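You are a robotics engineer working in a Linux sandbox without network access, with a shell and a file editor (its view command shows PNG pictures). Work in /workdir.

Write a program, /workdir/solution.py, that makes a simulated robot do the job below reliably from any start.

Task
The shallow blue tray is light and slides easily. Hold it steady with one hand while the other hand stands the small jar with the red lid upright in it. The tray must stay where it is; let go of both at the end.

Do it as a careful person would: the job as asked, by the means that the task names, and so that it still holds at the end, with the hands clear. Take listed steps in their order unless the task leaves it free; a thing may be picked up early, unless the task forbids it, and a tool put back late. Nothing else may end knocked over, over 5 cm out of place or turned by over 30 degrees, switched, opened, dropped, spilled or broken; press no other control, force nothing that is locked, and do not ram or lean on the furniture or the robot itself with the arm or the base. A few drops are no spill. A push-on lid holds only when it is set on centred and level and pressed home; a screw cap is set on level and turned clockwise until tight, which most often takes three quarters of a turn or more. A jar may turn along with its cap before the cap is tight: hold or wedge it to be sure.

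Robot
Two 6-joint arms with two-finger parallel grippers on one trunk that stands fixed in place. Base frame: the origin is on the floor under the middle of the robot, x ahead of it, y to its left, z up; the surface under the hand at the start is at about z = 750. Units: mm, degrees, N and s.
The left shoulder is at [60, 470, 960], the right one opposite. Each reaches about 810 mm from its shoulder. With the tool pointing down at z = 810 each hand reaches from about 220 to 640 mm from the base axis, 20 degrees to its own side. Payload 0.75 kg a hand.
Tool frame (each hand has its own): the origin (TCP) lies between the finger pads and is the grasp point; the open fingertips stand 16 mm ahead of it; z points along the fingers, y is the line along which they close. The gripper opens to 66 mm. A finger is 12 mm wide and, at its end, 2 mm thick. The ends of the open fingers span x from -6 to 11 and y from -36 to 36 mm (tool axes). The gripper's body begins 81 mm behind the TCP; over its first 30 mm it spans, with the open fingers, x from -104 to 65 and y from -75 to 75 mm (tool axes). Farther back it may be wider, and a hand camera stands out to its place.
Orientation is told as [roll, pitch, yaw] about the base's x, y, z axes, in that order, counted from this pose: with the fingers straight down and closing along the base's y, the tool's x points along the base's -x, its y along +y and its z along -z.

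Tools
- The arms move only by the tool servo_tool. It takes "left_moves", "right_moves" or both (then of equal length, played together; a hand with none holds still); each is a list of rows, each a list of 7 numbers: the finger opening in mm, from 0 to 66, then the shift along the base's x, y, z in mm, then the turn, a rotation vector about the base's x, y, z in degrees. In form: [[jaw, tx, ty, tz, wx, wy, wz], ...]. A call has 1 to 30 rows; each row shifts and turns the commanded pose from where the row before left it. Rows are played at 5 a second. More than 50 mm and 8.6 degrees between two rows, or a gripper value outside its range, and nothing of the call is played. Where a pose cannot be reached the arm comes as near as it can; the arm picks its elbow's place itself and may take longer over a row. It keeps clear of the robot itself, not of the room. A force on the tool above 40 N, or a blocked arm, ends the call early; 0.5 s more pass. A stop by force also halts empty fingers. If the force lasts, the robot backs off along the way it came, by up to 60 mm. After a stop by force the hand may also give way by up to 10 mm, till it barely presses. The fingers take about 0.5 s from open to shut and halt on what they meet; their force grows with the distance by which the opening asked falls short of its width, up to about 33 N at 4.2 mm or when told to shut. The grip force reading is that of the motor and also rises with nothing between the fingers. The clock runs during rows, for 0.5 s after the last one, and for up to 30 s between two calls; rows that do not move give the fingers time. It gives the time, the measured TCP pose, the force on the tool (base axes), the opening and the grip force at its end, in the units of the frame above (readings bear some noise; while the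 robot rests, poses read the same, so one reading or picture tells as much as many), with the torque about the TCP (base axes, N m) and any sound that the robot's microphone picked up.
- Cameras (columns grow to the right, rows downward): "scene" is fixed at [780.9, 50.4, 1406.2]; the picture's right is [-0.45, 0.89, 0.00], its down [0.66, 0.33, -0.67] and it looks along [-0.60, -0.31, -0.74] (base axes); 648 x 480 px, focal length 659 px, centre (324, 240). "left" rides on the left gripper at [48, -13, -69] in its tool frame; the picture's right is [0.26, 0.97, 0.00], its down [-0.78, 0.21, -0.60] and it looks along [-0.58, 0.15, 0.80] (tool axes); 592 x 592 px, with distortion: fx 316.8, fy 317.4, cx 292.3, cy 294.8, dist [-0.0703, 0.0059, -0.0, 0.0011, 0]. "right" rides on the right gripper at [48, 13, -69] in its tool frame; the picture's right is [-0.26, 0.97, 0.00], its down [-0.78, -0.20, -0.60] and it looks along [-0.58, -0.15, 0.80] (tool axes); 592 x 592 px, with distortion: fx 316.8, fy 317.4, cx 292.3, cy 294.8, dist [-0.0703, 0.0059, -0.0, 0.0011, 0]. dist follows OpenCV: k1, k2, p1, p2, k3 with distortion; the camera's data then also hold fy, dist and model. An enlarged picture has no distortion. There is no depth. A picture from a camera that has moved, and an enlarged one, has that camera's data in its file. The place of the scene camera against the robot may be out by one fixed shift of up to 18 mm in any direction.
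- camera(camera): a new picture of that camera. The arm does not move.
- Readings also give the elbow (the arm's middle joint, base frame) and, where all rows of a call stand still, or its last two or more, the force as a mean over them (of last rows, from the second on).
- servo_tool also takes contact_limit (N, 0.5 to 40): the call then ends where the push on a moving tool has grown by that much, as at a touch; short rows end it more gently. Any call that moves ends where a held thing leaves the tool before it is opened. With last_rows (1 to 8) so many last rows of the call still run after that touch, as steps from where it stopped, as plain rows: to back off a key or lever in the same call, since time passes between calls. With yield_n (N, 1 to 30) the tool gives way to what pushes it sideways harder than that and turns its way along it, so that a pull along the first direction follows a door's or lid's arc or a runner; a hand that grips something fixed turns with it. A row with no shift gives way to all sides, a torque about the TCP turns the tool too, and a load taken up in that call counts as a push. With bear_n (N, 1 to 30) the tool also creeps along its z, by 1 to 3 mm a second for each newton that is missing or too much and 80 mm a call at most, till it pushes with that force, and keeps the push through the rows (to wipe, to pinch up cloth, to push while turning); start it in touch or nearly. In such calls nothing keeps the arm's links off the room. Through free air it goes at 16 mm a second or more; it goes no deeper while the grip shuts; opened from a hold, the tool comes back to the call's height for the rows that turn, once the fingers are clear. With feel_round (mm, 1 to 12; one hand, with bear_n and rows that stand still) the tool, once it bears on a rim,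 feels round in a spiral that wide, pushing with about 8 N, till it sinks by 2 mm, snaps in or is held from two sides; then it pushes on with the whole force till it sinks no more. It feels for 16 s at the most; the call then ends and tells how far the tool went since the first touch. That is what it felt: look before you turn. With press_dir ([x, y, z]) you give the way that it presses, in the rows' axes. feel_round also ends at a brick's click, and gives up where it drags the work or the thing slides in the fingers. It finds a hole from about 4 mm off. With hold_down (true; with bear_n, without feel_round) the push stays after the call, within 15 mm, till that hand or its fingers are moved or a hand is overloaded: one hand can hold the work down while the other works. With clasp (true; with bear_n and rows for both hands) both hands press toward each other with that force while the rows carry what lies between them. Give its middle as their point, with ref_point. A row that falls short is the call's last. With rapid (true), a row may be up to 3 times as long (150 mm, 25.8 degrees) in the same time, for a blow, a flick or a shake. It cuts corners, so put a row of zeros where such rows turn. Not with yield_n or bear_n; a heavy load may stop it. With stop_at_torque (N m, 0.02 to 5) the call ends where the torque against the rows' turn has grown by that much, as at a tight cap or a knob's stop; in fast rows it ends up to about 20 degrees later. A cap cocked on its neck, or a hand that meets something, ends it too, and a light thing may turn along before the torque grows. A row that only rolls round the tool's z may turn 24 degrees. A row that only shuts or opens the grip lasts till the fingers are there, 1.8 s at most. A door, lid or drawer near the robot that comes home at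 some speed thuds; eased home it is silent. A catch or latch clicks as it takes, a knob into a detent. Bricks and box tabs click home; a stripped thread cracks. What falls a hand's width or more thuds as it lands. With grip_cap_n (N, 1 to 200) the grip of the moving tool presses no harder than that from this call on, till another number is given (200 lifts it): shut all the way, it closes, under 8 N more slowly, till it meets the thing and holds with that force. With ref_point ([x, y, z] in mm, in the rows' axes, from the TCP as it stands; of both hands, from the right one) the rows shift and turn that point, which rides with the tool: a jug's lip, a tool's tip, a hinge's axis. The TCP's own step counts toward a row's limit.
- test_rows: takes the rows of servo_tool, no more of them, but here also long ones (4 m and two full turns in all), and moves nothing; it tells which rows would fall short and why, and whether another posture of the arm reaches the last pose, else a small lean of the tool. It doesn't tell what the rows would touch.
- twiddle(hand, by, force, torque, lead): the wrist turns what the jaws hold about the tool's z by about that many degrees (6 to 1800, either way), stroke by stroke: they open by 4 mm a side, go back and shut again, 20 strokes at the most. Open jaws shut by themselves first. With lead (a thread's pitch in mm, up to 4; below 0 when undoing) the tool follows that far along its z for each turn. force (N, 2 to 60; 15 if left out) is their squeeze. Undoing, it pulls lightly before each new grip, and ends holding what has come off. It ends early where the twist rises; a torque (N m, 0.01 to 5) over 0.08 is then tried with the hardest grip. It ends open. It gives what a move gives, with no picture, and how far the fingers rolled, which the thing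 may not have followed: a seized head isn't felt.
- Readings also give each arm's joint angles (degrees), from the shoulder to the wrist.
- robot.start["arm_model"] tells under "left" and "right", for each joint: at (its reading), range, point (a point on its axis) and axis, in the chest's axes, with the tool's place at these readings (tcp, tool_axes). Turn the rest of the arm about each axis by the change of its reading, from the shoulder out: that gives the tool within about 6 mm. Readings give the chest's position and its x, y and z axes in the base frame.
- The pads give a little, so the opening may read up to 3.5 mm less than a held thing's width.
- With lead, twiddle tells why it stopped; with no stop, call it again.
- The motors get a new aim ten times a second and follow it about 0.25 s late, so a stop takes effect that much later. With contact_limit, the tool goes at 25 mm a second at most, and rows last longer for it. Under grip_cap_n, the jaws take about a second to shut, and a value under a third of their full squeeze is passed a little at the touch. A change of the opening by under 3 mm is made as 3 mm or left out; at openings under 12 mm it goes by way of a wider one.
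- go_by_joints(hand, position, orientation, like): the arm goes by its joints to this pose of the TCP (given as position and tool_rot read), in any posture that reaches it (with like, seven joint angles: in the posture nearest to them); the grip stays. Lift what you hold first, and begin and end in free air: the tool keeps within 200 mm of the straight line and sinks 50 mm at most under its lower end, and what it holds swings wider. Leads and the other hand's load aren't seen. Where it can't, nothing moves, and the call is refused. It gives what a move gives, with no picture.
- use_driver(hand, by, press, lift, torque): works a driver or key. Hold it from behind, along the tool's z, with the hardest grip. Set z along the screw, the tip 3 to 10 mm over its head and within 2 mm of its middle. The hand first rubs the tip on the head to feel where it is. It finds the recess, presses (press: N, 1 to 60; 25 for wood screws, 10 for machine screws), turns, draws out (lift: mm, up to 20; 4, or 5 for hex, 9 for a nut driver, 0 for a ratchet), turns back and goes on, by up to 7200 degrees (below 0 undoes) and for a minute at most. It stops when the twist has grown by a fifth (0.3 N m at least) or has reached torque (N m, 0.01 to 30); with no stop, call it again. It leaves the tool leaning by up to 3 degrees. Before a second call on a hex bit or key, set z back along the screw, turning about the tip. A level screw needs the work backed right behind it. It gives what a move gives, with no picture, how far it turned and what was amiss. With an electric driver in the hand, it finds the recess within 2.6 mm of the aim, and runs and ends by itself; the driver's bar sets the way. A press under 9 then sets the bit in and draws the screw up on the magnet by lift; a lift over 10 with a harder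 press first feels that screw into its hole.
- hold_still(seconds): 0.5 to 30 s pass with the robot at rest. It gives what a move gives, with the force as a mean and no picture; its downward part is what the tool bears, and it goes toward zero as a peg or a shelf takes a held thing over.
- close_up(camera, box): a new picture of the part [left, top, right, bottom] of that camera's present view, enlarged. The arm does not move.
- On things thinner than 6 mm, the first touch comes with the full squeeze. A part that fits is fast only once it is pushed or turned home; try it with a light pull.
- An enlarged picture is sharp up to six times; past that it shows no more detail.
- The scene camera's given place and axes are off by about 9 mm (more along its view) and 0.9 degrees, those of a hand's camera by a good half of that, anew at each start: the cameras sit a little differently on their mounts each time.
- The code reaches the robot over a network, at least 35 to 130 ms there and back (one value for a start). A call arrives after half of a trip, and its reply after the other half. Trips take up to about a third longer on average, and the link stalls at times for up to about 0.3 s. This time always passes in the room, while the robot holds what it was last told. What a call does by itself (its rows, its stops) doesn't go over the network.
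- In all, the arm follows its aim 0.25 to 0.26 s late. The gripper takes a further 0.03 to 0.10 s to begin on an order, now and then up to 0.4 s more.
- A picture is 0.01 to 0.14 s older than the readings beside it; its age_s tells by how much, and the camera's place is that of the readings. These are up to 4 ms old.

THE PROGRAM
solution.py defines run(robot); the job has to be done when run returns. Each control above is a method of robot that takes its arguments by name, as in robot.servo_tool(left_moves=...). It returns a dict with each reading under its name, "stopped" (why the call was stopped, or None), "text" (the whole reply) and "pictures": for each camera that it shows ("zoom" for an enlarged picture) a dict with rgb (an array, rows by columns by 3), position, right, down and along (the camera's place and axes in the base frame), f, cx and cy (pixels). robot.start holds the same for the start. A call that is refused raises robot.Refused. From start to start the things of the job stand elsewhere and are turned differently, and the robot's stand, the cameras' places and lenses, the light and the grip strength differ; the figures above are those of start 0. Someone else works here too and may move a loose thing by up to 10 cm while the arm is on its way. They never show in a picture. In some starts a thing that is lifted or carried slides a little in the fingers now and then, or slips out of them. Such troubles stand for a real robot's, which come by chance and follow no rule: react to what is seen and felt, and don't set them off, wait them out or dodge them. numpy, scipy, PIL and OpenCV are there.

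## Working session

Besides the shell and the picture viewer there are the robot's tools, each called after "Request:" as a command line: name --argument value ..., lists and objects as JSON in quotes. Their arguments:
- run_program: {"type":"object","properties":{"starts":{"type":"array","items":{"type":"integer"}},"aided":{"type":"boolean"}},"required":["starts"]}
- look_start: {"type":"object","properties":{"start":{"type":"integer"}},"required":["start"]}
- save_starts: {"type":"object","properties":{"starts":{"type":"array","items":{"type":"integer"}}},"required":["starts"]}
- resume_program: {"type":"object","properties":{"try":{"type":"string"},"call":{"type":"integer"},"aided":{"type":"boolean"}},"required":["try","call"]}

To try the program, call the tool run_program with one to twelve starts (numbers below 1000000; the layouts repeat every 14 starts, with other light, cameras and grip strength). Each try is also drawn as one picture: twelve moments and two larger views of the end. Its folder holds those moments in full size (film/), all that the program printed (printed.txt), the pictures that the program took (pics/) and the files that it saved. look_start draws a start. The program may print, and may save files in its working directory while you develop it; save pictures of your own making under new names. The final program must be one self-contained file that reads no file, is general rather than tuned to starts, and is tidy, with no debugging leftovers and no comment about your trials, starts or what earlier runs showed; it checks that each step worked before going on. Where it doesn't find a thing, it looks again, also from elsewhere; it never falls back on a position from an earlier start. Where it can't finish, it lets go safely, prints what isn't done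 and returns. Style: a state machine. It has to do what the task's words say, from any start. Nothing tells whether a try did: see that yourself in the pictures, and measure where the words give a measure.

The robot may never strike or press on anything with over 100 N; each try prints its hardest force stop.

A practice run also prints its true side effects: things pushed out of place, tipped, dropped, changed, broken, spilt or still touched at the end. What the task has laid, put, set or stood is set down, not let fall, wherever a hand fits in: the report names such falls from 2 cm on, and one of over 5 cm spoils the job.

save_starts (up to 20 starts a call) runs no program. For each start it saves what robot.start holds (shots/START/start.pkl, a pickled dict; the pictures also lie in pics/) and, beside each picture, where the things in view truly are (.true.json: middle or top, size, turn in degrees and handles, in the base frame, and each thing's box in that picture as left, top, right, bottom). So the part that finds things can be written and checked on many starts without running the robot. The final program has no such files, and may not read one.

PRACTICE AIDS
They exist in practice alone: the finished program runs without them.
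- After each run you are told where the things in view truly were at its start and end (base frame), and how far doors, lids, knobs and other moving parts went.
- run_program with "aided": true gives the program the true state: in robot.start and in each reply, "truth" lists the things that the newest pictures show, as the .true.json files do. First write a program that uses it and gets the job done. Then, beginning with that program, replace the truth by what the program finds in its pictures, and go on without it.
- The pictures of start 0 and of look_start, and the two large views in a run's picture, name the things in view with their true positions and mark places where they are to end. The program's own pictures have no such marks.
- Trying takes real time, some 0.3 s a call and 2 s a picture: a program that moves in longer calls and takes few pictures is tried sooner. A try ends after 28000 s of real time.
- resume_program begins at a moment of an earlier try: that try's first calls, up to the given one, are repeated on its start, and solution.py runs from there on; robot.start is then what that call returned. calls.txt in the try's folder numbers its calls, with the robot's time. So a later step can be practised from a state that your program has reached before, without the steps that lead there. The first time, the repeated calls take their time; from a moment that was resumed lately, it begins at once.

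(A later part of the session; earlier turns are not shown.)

Request:
run_program --starts '[0,1,2,3,4,5]' --aided true

```text
start 0: the program ran to its end; ended at 71 s after 52 calls; force stops 0; side effects: none; picture: runs/006_start0/film.png
truly, at the start (base frame, mm): blue motor tray middle [446.0, -45.0, 767.0], turned 77.0 degrees; M3 parts jar middle [480.0, -223.0, 777.0], turned -90.0 degrees; blue motor tray top [446.0, -45.0, 752.0], turned 77.0 degrees; blue jar lid middle [480.0, -343.0, 802.0], turned -90.0 degrees; M2 parts jar middle [480.0, -343.0, 777.0], turned -90.0 degrees; red jar lid middle [480.0, -223.0, 802.0], turned -90.0 degrees; yellow battery middle [645.0, -350.0, 768.0], turned -90.0 degrees; yellow battery black lead middle [643.0, -451.0, 758.0]; yellow battery red lead middle [651.0, -451.0, 762.0]; battery checker middle [665.0, -250.0, 766.0], turned 0.0 degrees; yellow battery plug middle [649.0, -526.0, 754.0], turned -180.0 degrees; charge lead plug middle [712.0, -286.0, 754.0], turned -180.0 degrees; blue battery middle [735.0, -350.0, 766.0], turned -90.0 degrees; blue battery black lead middle [733.0, -451.0, 758.0]; blue battery red lead middle [741.0, -451.0, 761.0]; charge lead middle [737.0, -231.0, 753.0]
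truly, at the end (base frame, mm): blue motor tray middle [445.0, -46.0, 767.0], turned 77.0 degrees; M3 parts jar middle [442.0, -66.0, 779.0], turned -83.0 degrees; blue motor tray top [445.0, -46.0, 752.0], turned 77.0 degrees; red jar lid middle [442.0, -66.0, 804.0], turned -83.0 degrees; blue jar lid middle [480.0, -343.0, 802.0], turned -90.0 degrees; radio controller middle [728.0, -90.0, 774.0], turned -90.0 degrees; M2 parts jar middle [480.0, -343.0, 777.0], turned -90.0 degrees; radio pitch stick middle [726.0, -136.0, 814.0], turned to -0.0 degrees (shut -25.0, open 25.0); radio roll gimbal middle [726.0, -136.0, 788.0], turned to 0.0 degrees (shut -25.0, open 25.0); battery checker middle [665.0, -250.0, 766.0], turned 0.0 degrees; radio beeper switch middle [759.0, -148.0, 803.0], turned to -20.0 degrees (shut -20.0, open 20.0); yellow battery middle [645.0, -350.0, 768.0], turned -90.0 degrees; charge lead middle [737.0, -231.0, 753.0]; charge lead plug middle [712.0, -286.0, 754.0], turned -180.0 degrees; nail brush middle [820.0, 135.0, 767.0], turned -10.0 degrees
truly, parts that move: radio pitch stick turns from -25 (shut) to 25 (open) degrees: -0 at the start, -0 to -0 on the way, -0 at the end; radio roll gimbal turns from -25 (shut) to 25 (open) degrees: 0 at the start, 0 to 0 on the way, 0 at the end; radio beeper switch turns from -20 (shut) to 20 (open) degrees: -20 at the start, -20 to -20 on the way, -20 at the end; radio arm switch turns from -20 (shut) to 20 (open) degrees: -20 at the start, -20 to -20 on the way, -20 at the end
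The jar stands in the tray.

start 1: the program ran to its end; ended at 74 s after 56 calls; force stops 0; side effects: none; picture: runs/006_start1/film.png
truly, at the start (base frame, mm): blue motor tray middle [315.0, 177.0, 767.0], turned 51.0 degrees; M3 parts jar middle [322.0, -90.0, 777.0], turned -90.0 degrees; blue motor tray top [315.0, 177.0, 752.0], turned 51.0 degrees; red jar lid middle [322.0, -90.0, 802.0], turned -90.0 degrees; blue jar lid middle [322.0, -210.0, 802.0], turned -90.0 degrees; M2 parts jar middle [322.0, -210.0, 777.0], turned -90.0 degrees; circuit board middle [575.0, 255.0, 756.0], turned -84.0 degrees; circuit board middle [575.0, 180.0, 756.0], turned -98.0 degrees; parts dish middle [585.0, 102.0, 762.0], turned -90.0 degrees; radio throttle stick middle [614.0, 6.0, 811.0], turned to -25.0 degrees (shut -25.0, open 25.0); radio pitch stick middle [626.0, -86.0, 814.0], turned to -0.0 degrees (shut -25.0, open 25.0); battery checker middle [565.0, -200.0, 766.0], turned 0.0 degrees; radio power button middle [622.0, -40.0, 792.0], slid to -0.0 (shut 0.0, open 2.0); radio yaw gimbal middle [626.0, 6.0, 788.0], turned to 0.0 degrees (shut -25.0, open 25.0); radio roll gimbal middle [626.0, -86.0, 788.0], turned to 0.0 degrees (shut -25.0, open 25.0); solder wire tube middle [701.0, 258.0, 757.0], turned -20.0 degrees
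truly, at the end (base frame, mm): blue motor tray middle [320.0, 175.0, 767.0], turned 53.0 degrees; M3 parts jar middle [307.0, 159.0, 779.0], turned -124.0 degrees; blue motor tray top [320.0, 175.0, 752.0], turned 53.0 degrees; red jar lid middle [307.0, 159.0, 804.0], turned -124.0 degrees; circuit board middle [575.0, 255.0, 756.0], turned -84.0 degrees; circuit board middle [575.0, 180.0, 756.0], turned -98.0 degrees; parts dish middle [585.0, 102.0, 762.0], turned -90.0 degrees; radio controller middle [628.0, -40.0, 774.0], turned -90.0 degrees; charger mode dial middle [724.0, -302.0, 800.0], turned to 30.0 degrees (shut -30.0, open 30.0); soldering iron middle [713.0, 370.0, 790.0], turned 0.0 degrees; charger start button middle [719.0, -335.0, 794.0], slid to -0.0 (shut 0.0, open 2.0); soldering iron cord middle [609.0, 506.0, 756.0]; charger stop button middle [719.0, -357.0, 794.0], slid to -0.0 (shut 0.0, open 2.0); iron stand middle [700.0, 370.0, 775.0], turned -90.0 degrees
truly, parts that move: radio throttle stick turns from -25 (shut) to 25 (open) degrees: -25 at the start, -25 to -25 on the way, -25 at the end; radio pitch stick turns from -25 (shut) to 25 (open) degrees: -0 at the start, -0 to -0 on the way, -0 at the end; radio power button slides from 0 (shut) to 2 (open) mm: -0 at the start, -0 to -0 on the way, -0 at the end; radio yaw gimbal turns from -25 (shut) to 25 (open) degrees: 0 at the start, 0 to 0 on the way, 0 at the end; radio roll gimbal turns from -25 (shut) to 25 (open) degrees: 0 at the start, 0 to 0 on the way, 0 at the end; radio arm switch turns from -20 (shut) to 20 (open) degrees: -20 at the start, -20 to -20 on the way, -20 at the end; radio beeper switch turns from -20 (shut) to 20 (open) degrees: -20 at the start, -20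 to -20 on the way, -20 at the end; charger mode dial turns from -30 (shut) to 30 (open) degrees: 30 at the start, 30 to 30 on the way, 30 at the end
The jar stands in the tray.

start 2: the program ran to its end; ended at 80 s after 66 calls; force stops 0; side effects: none; picture: runs/006_start2/film.png
truly, at the start (base frame, mm): blue motor tray middle [492.0, 32.0, 767.0], turned 7.0 degrees; M3 parts jar middle [574.0, -90.0, 777.0], turned -90.0 degrees; blue motor tray top [492.0, 32.0, 752.0], turned 7.0 degrees; red jar lid middle [574.0, -90.0, 802.0], turned -90.0 degrees; blue jar lid middle [574.0, -210.0, 802.0], turned -90.0 degrees; M2 parts jar middle [574.0, -210.0, 777.0], turned -90.0 degrees; battery checker middle [665.0, -200.0, 766.0], turned 0.0 degrees; circuit board middle [675.0, 180.0, 756.0], turned -98.0 degrees; yellow battery middle [645.0, -300.0, 768.0], turned -90.0 degrees; parts dish middle [685.0, 102.0, 762.0], turned -90.0 degrees
truly, at the end (base frame, mm): blue motor tray middle [493.0, 33.0, 767.0], turned 7.0 degrees; M3 parts jar middle [493.0, 35.0, 779.0], turned -84.0 degrees; red jar lid middle [493.0, 35.0, 804.0], turned -84.0 degrees; parts dish middle [685.0, 102.0, 762.0], turned -90.0 degrees; circuit board middle [675.0, 180.0, 756.0], turned -98.0 degrees; radio controller middle [728.0, -40.0, 774.0], turned -90.0 degrees; blue jar lid middle [574.0, -210.0, 802.0], turned -90.0 degrees; M2 parts jar middle [574.0, -210.0, 777.0], turned -90.0 degrees; battery checker middle [665.0, -200.0, 766.0], turned 0.0 degrees; charge lead middle [737.0, -181.0, 753.0]; charge lead plug middle [712.0, -236.0, 754.0], turned 180.0 degrees; spare 2306 motor bell middle [850.0, -115.0, 769.0], turned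 to -0.0 degrees (shut 0.0, open 360.0); yellow battery middle [645.0, -300.0, 768.0], turned -90.0 degrees; blue battery middle [735.0, -300.0, 766.0], turned -90.0 degrees; hex driver middle [997.0, 81.0, 757.0], turned 3.0 degrees; hex driver middle [997.0, 46.0, 757.0], turned 6.0 degrees
truly, parts that move: radio throttle stick turns from -25 (shut) to 25 (open) degrees: -25 at the start, -25 to -25 on the way, -25 at the end; radio pitch stick turns from -25 (shut) to 25 (open) degrees: -0 at the start, -0 to -0 on the way, -0 at the end; radio roll gimbal turns from -25 (shut) to 25 (open) degrees: 0 at the start, 0 to 0 on the way, 0 at the end; radio beeper switch turns from -20 (shut) to 20 (open) degrees: -20 at the start, -20 to -20 on the way, -20 at the end; radio arm switch turns from -20 (shut) to 20 (open) degrees: -20 at the start, -20 to -20 on the way, -20 at the end; spare 2306 motor bell turns from 0 (shut) to 360 (open) degrees: -0 at the start, -0 to -0 on the way, -0 at the end; radio yaw gimbal turns from -25 (shut) to 25 (open) degrees: 0 at the start, 0 to 0 on the way, 0 at the end; radio power button slides from 0 (shut) to 2 (open) mm: -0 at the start, -0 to -0 on the way, -0 at the end
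The jar stands in the tray.

start 3: the program ran to its end; ended at 72 s after 60 calls; force stops 0; side effects: none; picture: runs/006_start3/film.png
truly, at the start (base frame, mm): blue motor tray middle [397.0, 138.0, 767.0], turned 163.0 degrees; M3 parts jar middle [430.0, -78.0, 777.0], turned -90.0 degrees; blue motor tray top [397.0, 138.0, 752.0], turned 163.0 degrees; red jar lid middle [430.0, -78.0, 802.0], turned -90.0 degrees; blue jar lid middle [430.0, -198.0, 802.0], turned -90.0 degrees; M2 parts jar middle [430.0, -198.0, 777.0], turned -90.0 degrees; battery checker middle [615.0, -250.0, 766.0], turned 0.0 degrees; radio pitch stick middle [676.0, -136.0, 814.0], turned to -0.0 degrees (shut -25.0, open 25.0); radio throttle stick middle [664.0, -44.0, 811.0], turned to -25.0 degrees (shut -25.0, open 25.0); radio power button middle [672.0, -90.0, 792.0], slid to -0.0 (shut 0.0, open 2.0); radio roll gimbal middle [676.0, -136.0, 788.0], turned to 0.0 degrees (shut -25.0, open 25.0); radio controller middle [678.0, -90.0, 774.0], turned -90.0 degrees; yellow battery middle [595.0, -350.0, 768.0], turned -90.0 degrees; radio yaw gimbal middle [676.0, -44.0, 788.0], turned to 0.0 degrees (shut -25.0, open 25.0); radio beeper switch middle [708.0, -148.0, 803.0], turned to -20.0 degrees (shut -20.0, open 20.0); parts dish middle [635.0, 52.0, 762.0], turned -90.0 degrees
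truly, at the end (base frame, mm): blue motor tray middle [393.0, 138.0, 767.0], turned 163.0 degrees; M3 parts jar middle [374.0, 145.0, 779.0], turned -43.0 degrees; blue motor tray top [393.0, 138.0, 752.0], turned 163.0 degrees; red jar lid middle [374.0, 145.0, 804.0], turned -43.0 degrees; parts dish middle [635.0, 52.0, 762.0], turned -90.0 degrees; radio throttle stick middle [664.0, -44.0, 811.0], turned to -25.0 degrees (shut -25.0, open 25.0); radio yaw gimbal middle [676.0, -44.0, 788.0], turned to 0.0 degrees (shut -25.0, open 25.0); blue jar lid middle [430.0, -198.0, 802.0], turned -90.0 degrees; radio power button middle [672.0, -90.0, 792.0], slid to -0.0 (shut 0.0, open 2.0); radio controller middle [678.0, -90.0, 774.0], turned -90.0 degrees; M2 parts jar middle [430.0, -198.0, 777.0], turned -90.0 degrees; battery checker middle [615.0, -250.0, 766.0], turned 0.0 degrees; yellow battery middle [595.0, -350.0, 768.0], turned -90.0 degrees; blue battery middle [685.0, -350.0, 766.0], turned -90.0 degrees
truly, parts that move: radio pitch stick turns from -25 (shut) to 25 (open) degrees: -0 at the start, -0 to -0 on the way, -0 at the end; radio throttle stick turns from -25 (shut) to 25 (open) degrees: -25 at the start, -25 to -25 on the way, -25 at the end; radio power button slides from 0 (shut) to 2 (open) mm: -0 at the start, -0 to -0 on the way, -0 at the end; radio roll gimbal turns from -25 (shut) to 25 (open) degrees: 0 at the start, 0 to 0 on the way, 0 at the end; radio yaw gimbal turns from -25 (shut) to 25 (open) degrees: 0 at the start, 0 to 0 on the way, 0 at the end; radio beeper switch turns from -20 (shut) to 20 (open) degrees: -20 at the start, -20 to -20 on the way, -20 at the end; radio arm switch turns from -20 (shut) to 20 (open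) degrees: -20 at the start, -20 to -20 on the way, -20 at the end
The jar stands in the tray.

start 4: the program ran to its end; ended at 68 s after 54 calls; force stops 0; side effects: none; picture: runs/006_start4/film.png
truly, at the start (base frame, mm): blue motor tray middle [413.0, -132.0, 767.0], turned 179.0 degrees; M3 parts jar middle [430.0, -225.0, 777.0], turned -90.0 degrees; blue motor tray top [413.0, -132.0, 752.0], turned 179.0 degrees; blue jar lid middle [430.0, -345.0, 802.0], turned -90.0 degrees; red jar lid middle [430.0, -225.0, 802.0], turned -90.0 degrees; M2 parts jar middle [430.0, -345.0, 777.0], turned -90.0 degrees; radio throttle stick middle [664.0, 6.0, 811.0], turned to -25.0 degrees (shut -25.0, open 25.0); parts dish middle [635.0, 102.0, 762.0], turned -90.0 degrees; radio power button middle [672.0, -40.0, 792.0], slid to -0.0 (shut 0.0, open 2.0); radio pitch stick middle [676.0, -86.0, 814.0], turned to -0.0 degrees (shut -25.0, open 25.0); radio yaw gimbal middle [676.0, 6.0, 788.0], turned to 0.0 degrees (shut -25.0, open 25.0); radio controller middle [678.0, -40.0, 774.0], turned -90.0 degrees; radio roll gimbal middle [676.0, -86.0, 788.0], turned to 0.0 degrees (shut -25.0, open 25.0); yellow battery middle [595.0, -300.0, 768.0], turned -90.0 degrees; circuit board middle [625.0, 180.0, 756.0], turned -98.0 degrees; battery checker middle [615.0, -200.0, 766.0], turned 0.0 degrees
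truly, at the end (base frame, mm): blue motor tray middle [411.0, -133.0, 767.0], turned 179.0 degrees; M3 parts jar middle [426.0, -136.0, 779.0], turned -84.0 degrees; blue motor tray top [411.0, -133.0, 752.0], turned 179.0 degrees; red jar lid middle [426.0, -136.0, 804.0], turned -84.0 degrees; blue jar lid middle [430.0, -345.0, 802.0], turned -90.0 degrees; radio controller middle [678.0, -40.0, 774.0], turned -90.0 degrees; blue battery middle [685.0, -300.0, 766.0], turned -90.0 degrees; charge lead socket middle [712.0, -233.0, 754.0], turned 0.0 degrees; broken propeller piece middle [755.0, -199.0, 753.0], turned 70.0 degrees; blue battery black lead middle [683.0, -401.0, 758.0]; charger mode dial middle [774.0, -302.0, 800.0], turned to 30.0 degrees (shut -30.0, open 30.0); yellow battery plug middle [599.0, -476.0, 754.0], turned -180.0 degrees; blue battery red lead middle [691.0, -401.0, 761.0]; charger start button middle [769.0, -335.0, 794.0], slid to -0.0 (shut 0.0, open 2.0)
truly, parts that move: radio throttle stick turns from -25 (shut) to 25 (open) degrees: -25 at the start, -25 to -25 on the way, -25 at the end; radio power button slides from 0 (shut) to 2 (open) mm: -0 at the start, -0 to -0 on the way, -0 at the end; radio pitch stick turns from -25 (shut) to 25 (open) degrees: -0 at the start, -0 to -0 on the way, -0 at the end; radio yaw gimbal turns from -25 (shut) to 25 (open) degrees: 0 at the start, 0 to 0 on the way, 0 at the end; radio roll gimbal turns from -25 (shut) to 25 (open) degrees: 0 at the start, 0 to 0 on the way, 0 at the end; charger mode dial turns from -30 (shut) to 30 (open) degrees: 30 at the start, 30 to 30 on the way, 30 at the end; charger start button slides from 0 (shut) to 2 (open) mm: -0 at the start, -0 to -0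 on the way, -0 at the end; charger stop button slides from 0 (shut) to 2 (open) mm: -0 at the start, -0 to -0 on the way, -0 at the end
The jar stands in the tray.

start 5: the program ran to its end; ended at 68 s after 53 calls; force stops 0; side effects: none; picture: runs/006_start5/film.png
truly, at the start (base frame, mm): blue motor tray middle [375.0, 174.0, 767.0], turned -110.0 degrees; M3 parts jar middle [395.0, -90.0, 777.0], turned -90.0 degrees; blue motor tray top [375.0, 174.0, 752.0], turned -110.0 degrees; red jar lid middle [395.0, -90.0, 802.0], turned -90.0 degrees; blue jar lid middle [395.0, -210.0, 802.0], turned -90.0 degrees; M2 parts jar middle [395.0, -210.0, 777.0], turned -90.0 degrees; battery checker middle [615.0, -200.0, 766.0], turned 0.0 degrees; radio pitch stick middle [676.0, -86.0, 814.0], turned to -0.0 degrees (shut -25.0, open 25.0); radio throttle stick middle [664.0, 6.0, 811.0], turned to -25.0 degrees (shut -25.0, open 25.0); yellow battery middle [595.0, -300.0, 768.0], turned -90.0 degrees; radio power button middle [672.0, -40.0, 792.0], slid to -0.0 (shut 0.0, open 2.0); radio roll gimbal middle [676.0, -86.0, 788.0], turned to 0.0 degrees (shut -25.0, open 25.0); radio controller middle [678.0, -40.0, 774.0], turned -90.0 degrees; circuit board middle [625.0, 255.0, 756.0], turned -84.0 degrees; circuit board middle [625.0, 180.0, 756.0], turned -98.0 degrees; radio yaw gimbal middle [676.0, 6.0, 788.0], turned to 0.0 degrees (shut -25.0, open 25.0)
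truly, at the end (base frame, mm): blue motor tray middle [371.0, 175.0, 767.0], turned -108.0 degrees; M3 parts jar middle [364.0, 158.0, 779.0], turned -41.0 degrees; blue motor tray top [371.0, 175.0, 752.0], turned -108.0 degrees; red jar lid middle [364.0, 158.0, 804.0], turned -41.0 degrees; circuit board middle [625.0, 180.0, 756.0], turned -98.0 degrees; parts dish middle [635.0, 102.0, 762.0], turned -90.0 degrees; blue jar lid middle [395.0, -210.0, 802.0], turned -90.0 degrees; M2 parts jar middle [395.0, -210.0, 777.0], turned -90.0 degrees; radio controller middle [678.0, -40.0, 774.0], turned -90.0 degrees; battery checker middle [615.0, -200.0, 766.0], turned 0.0 degrees; soldering iron cord middle [659.0, 506.0, 756.0]
truly, parts that move: radio pitch stick turns from -25 (shut) to 25 (open) degrees: -0 at the start, -0 to -0 on the way, -0 at the end; radio throttle stick turns from -25 (shut) to 25 (open) degrees: -25 at the start, -25 to -25 on the way, -25 at the end; radio power button slides from 0 (shut) to 2 (open) mm: -0 at the start, -0 to -0 on the way, -0 at the end; radio roll gimbal turns from -25 (shut) to 25 (open) degrees: 0 at the start, 0 to 0 on the way, 0 at the end; radio yaw gimbal turns from -25 (shut) to 25 (open) degrees: 0 at the start, 0 to 0 on the way, 0 at the end; radio beeper switch turns from -20 (shut) to 20 (open) degrees: -20 at the start, -20 to -20 on the way, -20 at the end; charger mode dial turns from -30 (shut) to 30 (open) degrees: 30 at the start, 30 to 30 on the way, 30 at the end; brass wool slides from 0 (shut) to 7 (open) mm: -0 at the start, -0 to -0 on the way, -0 at the end
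The jar stands in the tray.
```

```bash
cd /workdir; cat > dev/n.sh <<'EOF'
#!/bin/bash
# notes with repeated truth lines removed
awk '/true blue/{if($0==t)next;t=$0} /true M3/{if($0==j)next;j=$0} {gsub(/  +/," "); print}' runs/$1/notes.txt
EOF
chmod +x dev/n.sh; dev/n.sh 006_start1
```

```text
STATE PREPARE
 mv 1 t 3.00 l 12 66.00 [ 91.1 0. 33.4 -0.4 -62.5 -0.1] -> [441.6, 228.1, 1073.4] [1.6, -61.3, -1.6] w 65.90 F [10.4, -11.6, 2.1] 
 true blue motor tray [315.0, 177.0, 767.0] 51.00 0
 true M3 parts jar [322.0, -90.0, 777.0] -90.00 0
mount left [-2.14 0.96 -5.36] 1.00
 mv 3 t 6.70 r 12 66.00 [ 159.1 -157.6 24.3 0.4 -62.2 0.4] -> [440.1, -226.9, 1073.8] [-1.3, -60.9, 2.1] w 65.90 F [7.7, 11.5, 2.0] 
mount right [1.09 1.78 1.08] 0.98
STATE REACH_TRAY
 mv 6 t 13.80 l 17 66.00 [-139.6 3.8 -198.4 -33.4 71.5 50.2] -> [299.7, 234.9, 888.0] [-0.2, 18.4, 50.0] w 65.90 F [-0.9, 0.1, 4.7] 
 see 7 tray [312.97 174.94 749.09] d [ 0.8 -0.74 -0.91] [ 0.3 0.4 -1.96] q 0.84 1.00 0.99 0.50
STATE HOLD_TRAY
 mv 8 t 15.80 l 5 66.00 [ 5.8 -4.2 -67.5 -0.7 1.6 -2.7] -> [306.3, 230.3, 822.1] [0.5, 20.1, 47.7] w 65.90 F [3.0, -2.7, 5.0] 
 see 9 tray [313.15 174.96 749.63] d [ 0.1 -0.08 0.54] [ 0.33 -0.28 0.49] q 0.73 1.00 0.99 0.84
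 mv 10 t 17.90 l 6 66.00 [ -1.8 0.2 -40.8 0.3 -0.2 0.4] -> [305.5, 230.1, 779.9] [0.6, 20.0, 48.4] w 65.90 F [4.5, -1.8, 5.8] 
 see 11 tray [311.77 175.53 749.55] d [-1.16 0.21 -0.09] [1.22 0.7 0.87] q 0.62 1.00 1.00 3.23
pinch miss 2.31 2.72 1.45
 mv 12 t 19.30 l 3 66.00 [-2. 0.2 2.3 1.2 0.3 0.5] -> [302.7, 231.4, 778.5] [1.7, 19.4, 49.4] w 65.90 F [3.9, -2.7, 0.3] 
 mv 13 t 20.50 l 3 66.00 [ 0.3 -0.5 3.1 0.3 0. -0. ] -> [299.4, 233.6, 778.1] [2.9, 19.0, 49.5] w 65.90 F [-0.5, 1.1, -3.7] 
 mv 14 t 21.80 l 3 66.00 [ 2.9 -2.3 3.4 -0.6 -0.5 0.2] -> [298.5, 233.6, 778.6] [3.1, 19.1, 49.5] w 65.90 F [-0.6, 1.3, -4.2] 
 mv 15 t 23.00 l 3 66.00 [ 3.6 -2.3 3. -0.6 -0.6 0.2] -> [299.8, 231.1, 779.2] [2.7, 19.3, 49.8] w 65.90 F [-0.9, 0.5, -7.2] 
 mv 16 t 24.30 l 3 66.00 [ 2.6 -0.3 2.5 -0.3 -0.5 -0.1] -> [303.0, 231.0, 780.3] [2.1, 19.4, 49.6] w 65.90 F [-3.7, 2.0, -9.5] 
 see 17 tray [311.69 175.45 749.5 ] d [ 0. -0.2 -0.06] [0.43 0.29 0.11] q 0.62 1.00 1.00 3.25
pinch miss -0.31 2.89 0.34
 mv 18 t 25.90 l 2 0.00 [0. 0. 0. 0. 0. 0.] -> [304.0, 230.2, 782.5] [1.6, 19.4, 49.1] w 1.10 F [1.5, -0.5, -0.5] 
held 1.10 30.50
STATE REACH_JAR
carry 0.43 38.00 128.92 88.89 [-22. 0.]
 mv 19 t 31.30 r 23 66.00 [-113.5 125.1 -187.4 -16.6 8.4 127.9] -> [322.2, -106.6, 898.5] [2.2, -39.3, 127.1] w 65.90 F [-7.1, -4.6, 1.3] 
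 true blue motor tray [318.0, 176.0, 768.0] 52.00 2
 see 20 jar [318.54 -94.61 749.32] d [-8.76 8.61 -0.69] [-1.19 0.53 2.56] q 1.00 1.00 1.00 0.68
STATE GRASP_JAR
 mv 21 t 33.00 r 4 66.00 [ -2.7 13.5 -55.1 0. -2.2 0.5] -> [324.7, -93.8, 845.4] [-0.4, -38.0, 129.5] w 65.90 F [2.3, 0.3, 5.4] 
 see 22 jar [319.07 -92.8 749.78] d [0.77 1.06 0.47] [-0.38 0.77 0. ] q 0.55 1.00 0.93 0.44
 mv 23 t 34.40 r 3 66.00 [-3.6 1.5 -2.8 -0.2 0.2 -0.2] -> [320.7, -91.6, 842.1] [-0.2, -38.1, 129.0] w 65.90 F [-0.1, -0.9, 4.2] 
 mv 24 t 36.30 r 6 66.00 [ -1.3 -0.4 -50.1 -0.2 0.1 0. ] -> [319.0, -92.8, 791.3] [0.1, -38.0, 129.0] w 65.90 F [1.8, 1.0, 6.0] 
 true blue motor tray [319.0, 176.0, 769.0] 52.00 2
 see 25 jar [319.2 -91.68 750.64] d [0.71 0.6 0.84] [ 0.19 1.4 -0. ] q 0.99 1.00 1.00 0.26
grip miss [-0.08 -2.38 1.27]
 mv 26 t 37.70 r 2 0.00 [0. 0. 0. 0. 0. 0.] -> [318.7, -92.5, 790.9] [0.0, -38.1, 129.1] w 44.30 F [2.4, 1.8, 5.8] 
 true M3 parts jar [320.0, -91.0, 777.0] -89.00 0
 see 27 jar [317.14 -92.39 750.7 ] d [-1.38 -1.02 -0.21] [ 0.52 1.14 -0. ] q 1.00 1.00 0.98 0.99
grip [-0.27 -0.08 36.28] foot [317.14 -92.39 750.7 ] 44.30 31.20
STATE LIFT_JAR
 mv 28 t 39.80 r 6 0.00 [ 0. 0. 49. 0. 0. 0.] -> [313.5, -97.4, 821.8] [2.9, -37.9, 127.2] w 44.30 F [3.3, 3.0, -9.4] 
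 true M3 parts jar [314.0, -96.0, 808.0] -89.00 2
 see 29 jar [310.86 -98.69 781.56] d [ 0.16 -0.11 0.04] [-0.1 -0.01 -0. ] q 0.99 1.00 0.96 1.03
grip [-0.06 -0.04 36.24] foot [310.86 -98.69 781.56] 44.30 30.60
 mv 30 t 41.20 r 3 0.00 [ 0. 0. 11.3 0. 0. 0. ] -> [313.4, -97.5, 832.7] [3.3, -38.0, 126.9] w 44.30 F [-1.6, -0.5, -8.7] 
 mv 31 t 42.50 r 3 0.00 [-0.7 0. 2.6 0.1 -0.2 0. ] -> [314.1, -96.5, 834.6] [3.3, -38.0, 126.8] w 44.30 F [-0.3, -1.2, -10.3] 
STATE CARRY_JAR
 mv 32 t 44.90 r 9 0.00 [-11.4 148.9 -0. 0.3 -1.8 -21.9] -> [305.2, 52.5, 848.1] [-1.7, -36.9, 108.2] w 44.10 F [-8.4, -14.8, 2.6] 
 true blue motor tray [319.0, 175.0, 769.0] 52.00 2
 true M3 parts jar [306.0, 54.0, 836.0] -111.00 1
 see 33 jar [305.22 52.19 807.87] d [-0.03 -0.17 -0.02] [ 0.06 -0.04 0. ] q 0.99 1.00 0.97 1.07
grip [ 0.07 -0.1 36.26] foot [305.22 52.19 807.87] 44.10 30.50
 mv 34 t 46.30 r 3 0.00 [ 0. 0. -9.8 0. 0. 0. ] -> [306.1, 54.3, 839.5] [-1.9, -37.0, 108.2] w 44.10 F [-5.5, -9.0, 4.0] 
 mv 35 t 47.60 r 3 0.00 [-1.2 -1.3 -2.7 -0.1 0.1 0.1] -> [304.8, 52.8, 836.3] [-1.9, -36.9, 108.3] w 44.10 F [0.2, -2.9, 2.6] 
 mv 36 t 49.60 r 7 0.00 [ -6.9 105.6 -1.6 -0. 1. -18.1] -> [297.9, 156.6, 832.3] [-0.6, -36.6, 89.5] w 44.10 F [-10.3, -21.8, 2.7] 
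STATE STAND_JAR
 true blue motor tray [320.0, 175.0, 770.0] 52.00 2
 true M3 parts jar [297.0, 159.0, 822.0] -128.00 0
 see 37 jar [297.41 156.29 791.81] d [ 0.04 0.18 -0.1 ] [-0.01 -0.17 0. ] q 0.96 1.00 0.94 1.05
grip [-0.11 -0.02 36.36] foot [297.41 156.29 791.81] 44.10 30.20
 see 37 tray [318.79 171.74 748.79] d [ 6.94 -2.45 -1.22] [-0.29 1.44 4.47] q 1.00 1.00 0.99 0.31
seat miss [-4. 8.63 40.39]
 mv 38 t 51.10 r 3 0.00 [ 8.3 -1.6 1.9 0.1 1.2 3.6] -> [303.6, 157.1, 834.5] [0.6, -36.6, 92.5] w 44.10 F [-12.9, -23.1, 2.3] 
 mv 39 t 52.30 r 3 0.00 [ 3.3 -1.6 0.2 0.1 0.5 0.5] -> [306.9, 156.2, 834.3] [1.2, -36.9, 92.4] w 44.10 F [-12.1, -19.4, 2.8] 
 true M3 parts jar [306.0, 158.0, 823.0] -124.00 2
 see 40 jar [304.97 155.74 792.95] d [ 0.11 -0.1 -0.01] [-0.04 0.03 0. ] q 0.93 1.00 0.95 1.05
grip [ 0.01 0.07 36.36] foot [304.97 155.74 792.95] 44.10 30.40
 see 40 tray [318.48 171.57 749.05] d [-0.3 -0.21 0.27] [0.11 0.02 0.06] q 0.99 1.00 1.00 0.36
seat miss [ 0.43 2.19 41.48]
 mv 41 t 54.20 r 5 0.00 [ 0.7 -1.9 -29.5 0.1 -0. 0.5] -> [307.7, 155.4, 809.5] [0.9, -37.1, 93.1] w 44.10 F [2.2, 3.8, 4.4] 
 true blue motor tray [320.0, 175.0, 770.0] 53.00 2
 true M3 parts jar [307.0, 158.0, 799.0] -124.00 1
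 see 42 jar [306.43 155.6 768.97] d [-0.12 0.2 0.01] [ 0.22 -0.02 -0. ] q 0.92 1.00 0.95 1.04
grip [-0.26 -0.02 36.35] foot [306.43 155.6 768.97] 44.10 30.30
 see 42 tray [318.5 172.26 749.46] d [-0.01 0.67 0.41] [ 0.11 -0.08 0.06] q 0.99 1.00 0.94 0.53
 mv 43 t 55.60 r 3 0.00 [ 0. 0. -8.6 0. 0. 0. ] -> [307.6, 154.9, 799.8] [0.9, -37.1, 93.1] w 44.10 F [1.3, 2.2, 4.6] 
down 7.48
 mv 44 t 56.70 r 2 0.00 [ 0. 0. -3.7 0. 0. 0. ] -> [306.7, 154.7, 794.8] [1.1, -37.1, 93.2] w 44.10 F [-2.2, -2.2, 4.9] 
down 2.45
 mv 45 t 57.70 r 2 0.00 [ 0. 0. -3. 0. 0. 0.] -> [306.4, 154.7, 792.7] [1.3, -37.1, 93.0] w 44.10 F [-7.3, -13.3, 7.1] 
down 0.35
 mv 46 t 58.70 r 2 0.00 [ 0. 0. -3. 0. 0. 0.] -> [306.9, 155.9, 792.4] [1.3, -37.4, 93.0] w 44.10 F [-5.3, -10.3, 7.4] 
down 0.06
 true blue motor tray [320.0, 176.0, 770.0] 53.00 2
 true M3 parts jar [307.0, 158.0, 782.0] -124.00 2
 see 47 jar [305.28 155.93 752. ] d [-0.02 -0.17 -0. ] [-0.12 0.02 -0. ] q 0.94 1.00 0.96 1.06
grip [-0.06 -0.06 36.35] foot [305.28 155.93 752. ] 44.10 30.00
 see 47 tray [318.11 173.4 749.06] d [-0.23 0.95 -0.41] [0.64 0.53 0.25] q 0.99 1.00 0.99 0.59
STATE FIND_JAR
 mv 48 t 61.00 r 2 62.00 [0. 0. 0. 0. 0. 0.] -> [306.2, 156.6, 792.8] [1.6, -37.7, 93.0] w 61.90 F [2.2, 3.4, -0.3] 
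 mv 49 t 63.30 r 8 62.00 [ 0. 0. 92.2 0. 0. 0. ] -> [305.1, 150.0, 848.9] [2.9, -34.8, 92.1] w 61.90 F [-0.2, 0.6, -8.1] 
 mv 50 t 64.30 r 2 66.00 [0. 0. 0. 0. 0. 0.] -> [305.6, 150.5, 851.8] [2.8, -34.8, 92.2] w 65.90 F [-0.8, -1.0, -7.9] 
 true blue motor tray [320.0, 175.0, 770.0] 53.00 2
 see 51 jar [305.91 153.66 751.86] d [0. 0. 0.] [0. 0. 0.] q 0.98 1.00 1.00 0.43
STATE RELEASE_TRAY
 mv 52 t 68.80 r 18 66.00 [ 135.1 -380.7 227.9 16.3 -18.1 -94.3] -> [450.9, -218.3, 1101.8] [-6.1, -63.7, 4.7] w 65.90 F [11.0, 11.8, 0.9] 
 mv 53 t 70.00 l 2 16.00 [0. 0. 0. 0. 0. 0.] -> [307.1, 228.8, 786.1] [0.9, 19.1, 49.2] w 16.00 F [2.3, -0.3, -2.6] 
 mv 54 t 72.30 l 8 16.00 [ 0. 0. 98.9 0. 0. 0. ] -> [305.3, 228.2, 878.2] [1.9, 19.1, 49.5] w 16.00 F [-1.6, 1.0, -10.0] 
 mv 55 t 73.70 l 2 66.00 [0. 0. 0. 0. 0. 0.] -> [305.1, 227.7, 879.1] [1.9, 19.2, 49.5] w 65.90 F [0.7, -0.2, -8.0] 
STATE CHECK
 true blue motor tray [320.0, 175.0, 767.0] 53.00 0
 true M3 parts jar [307.0, 159.0, 779.0] -124.00 0
 see 56 jar None
```

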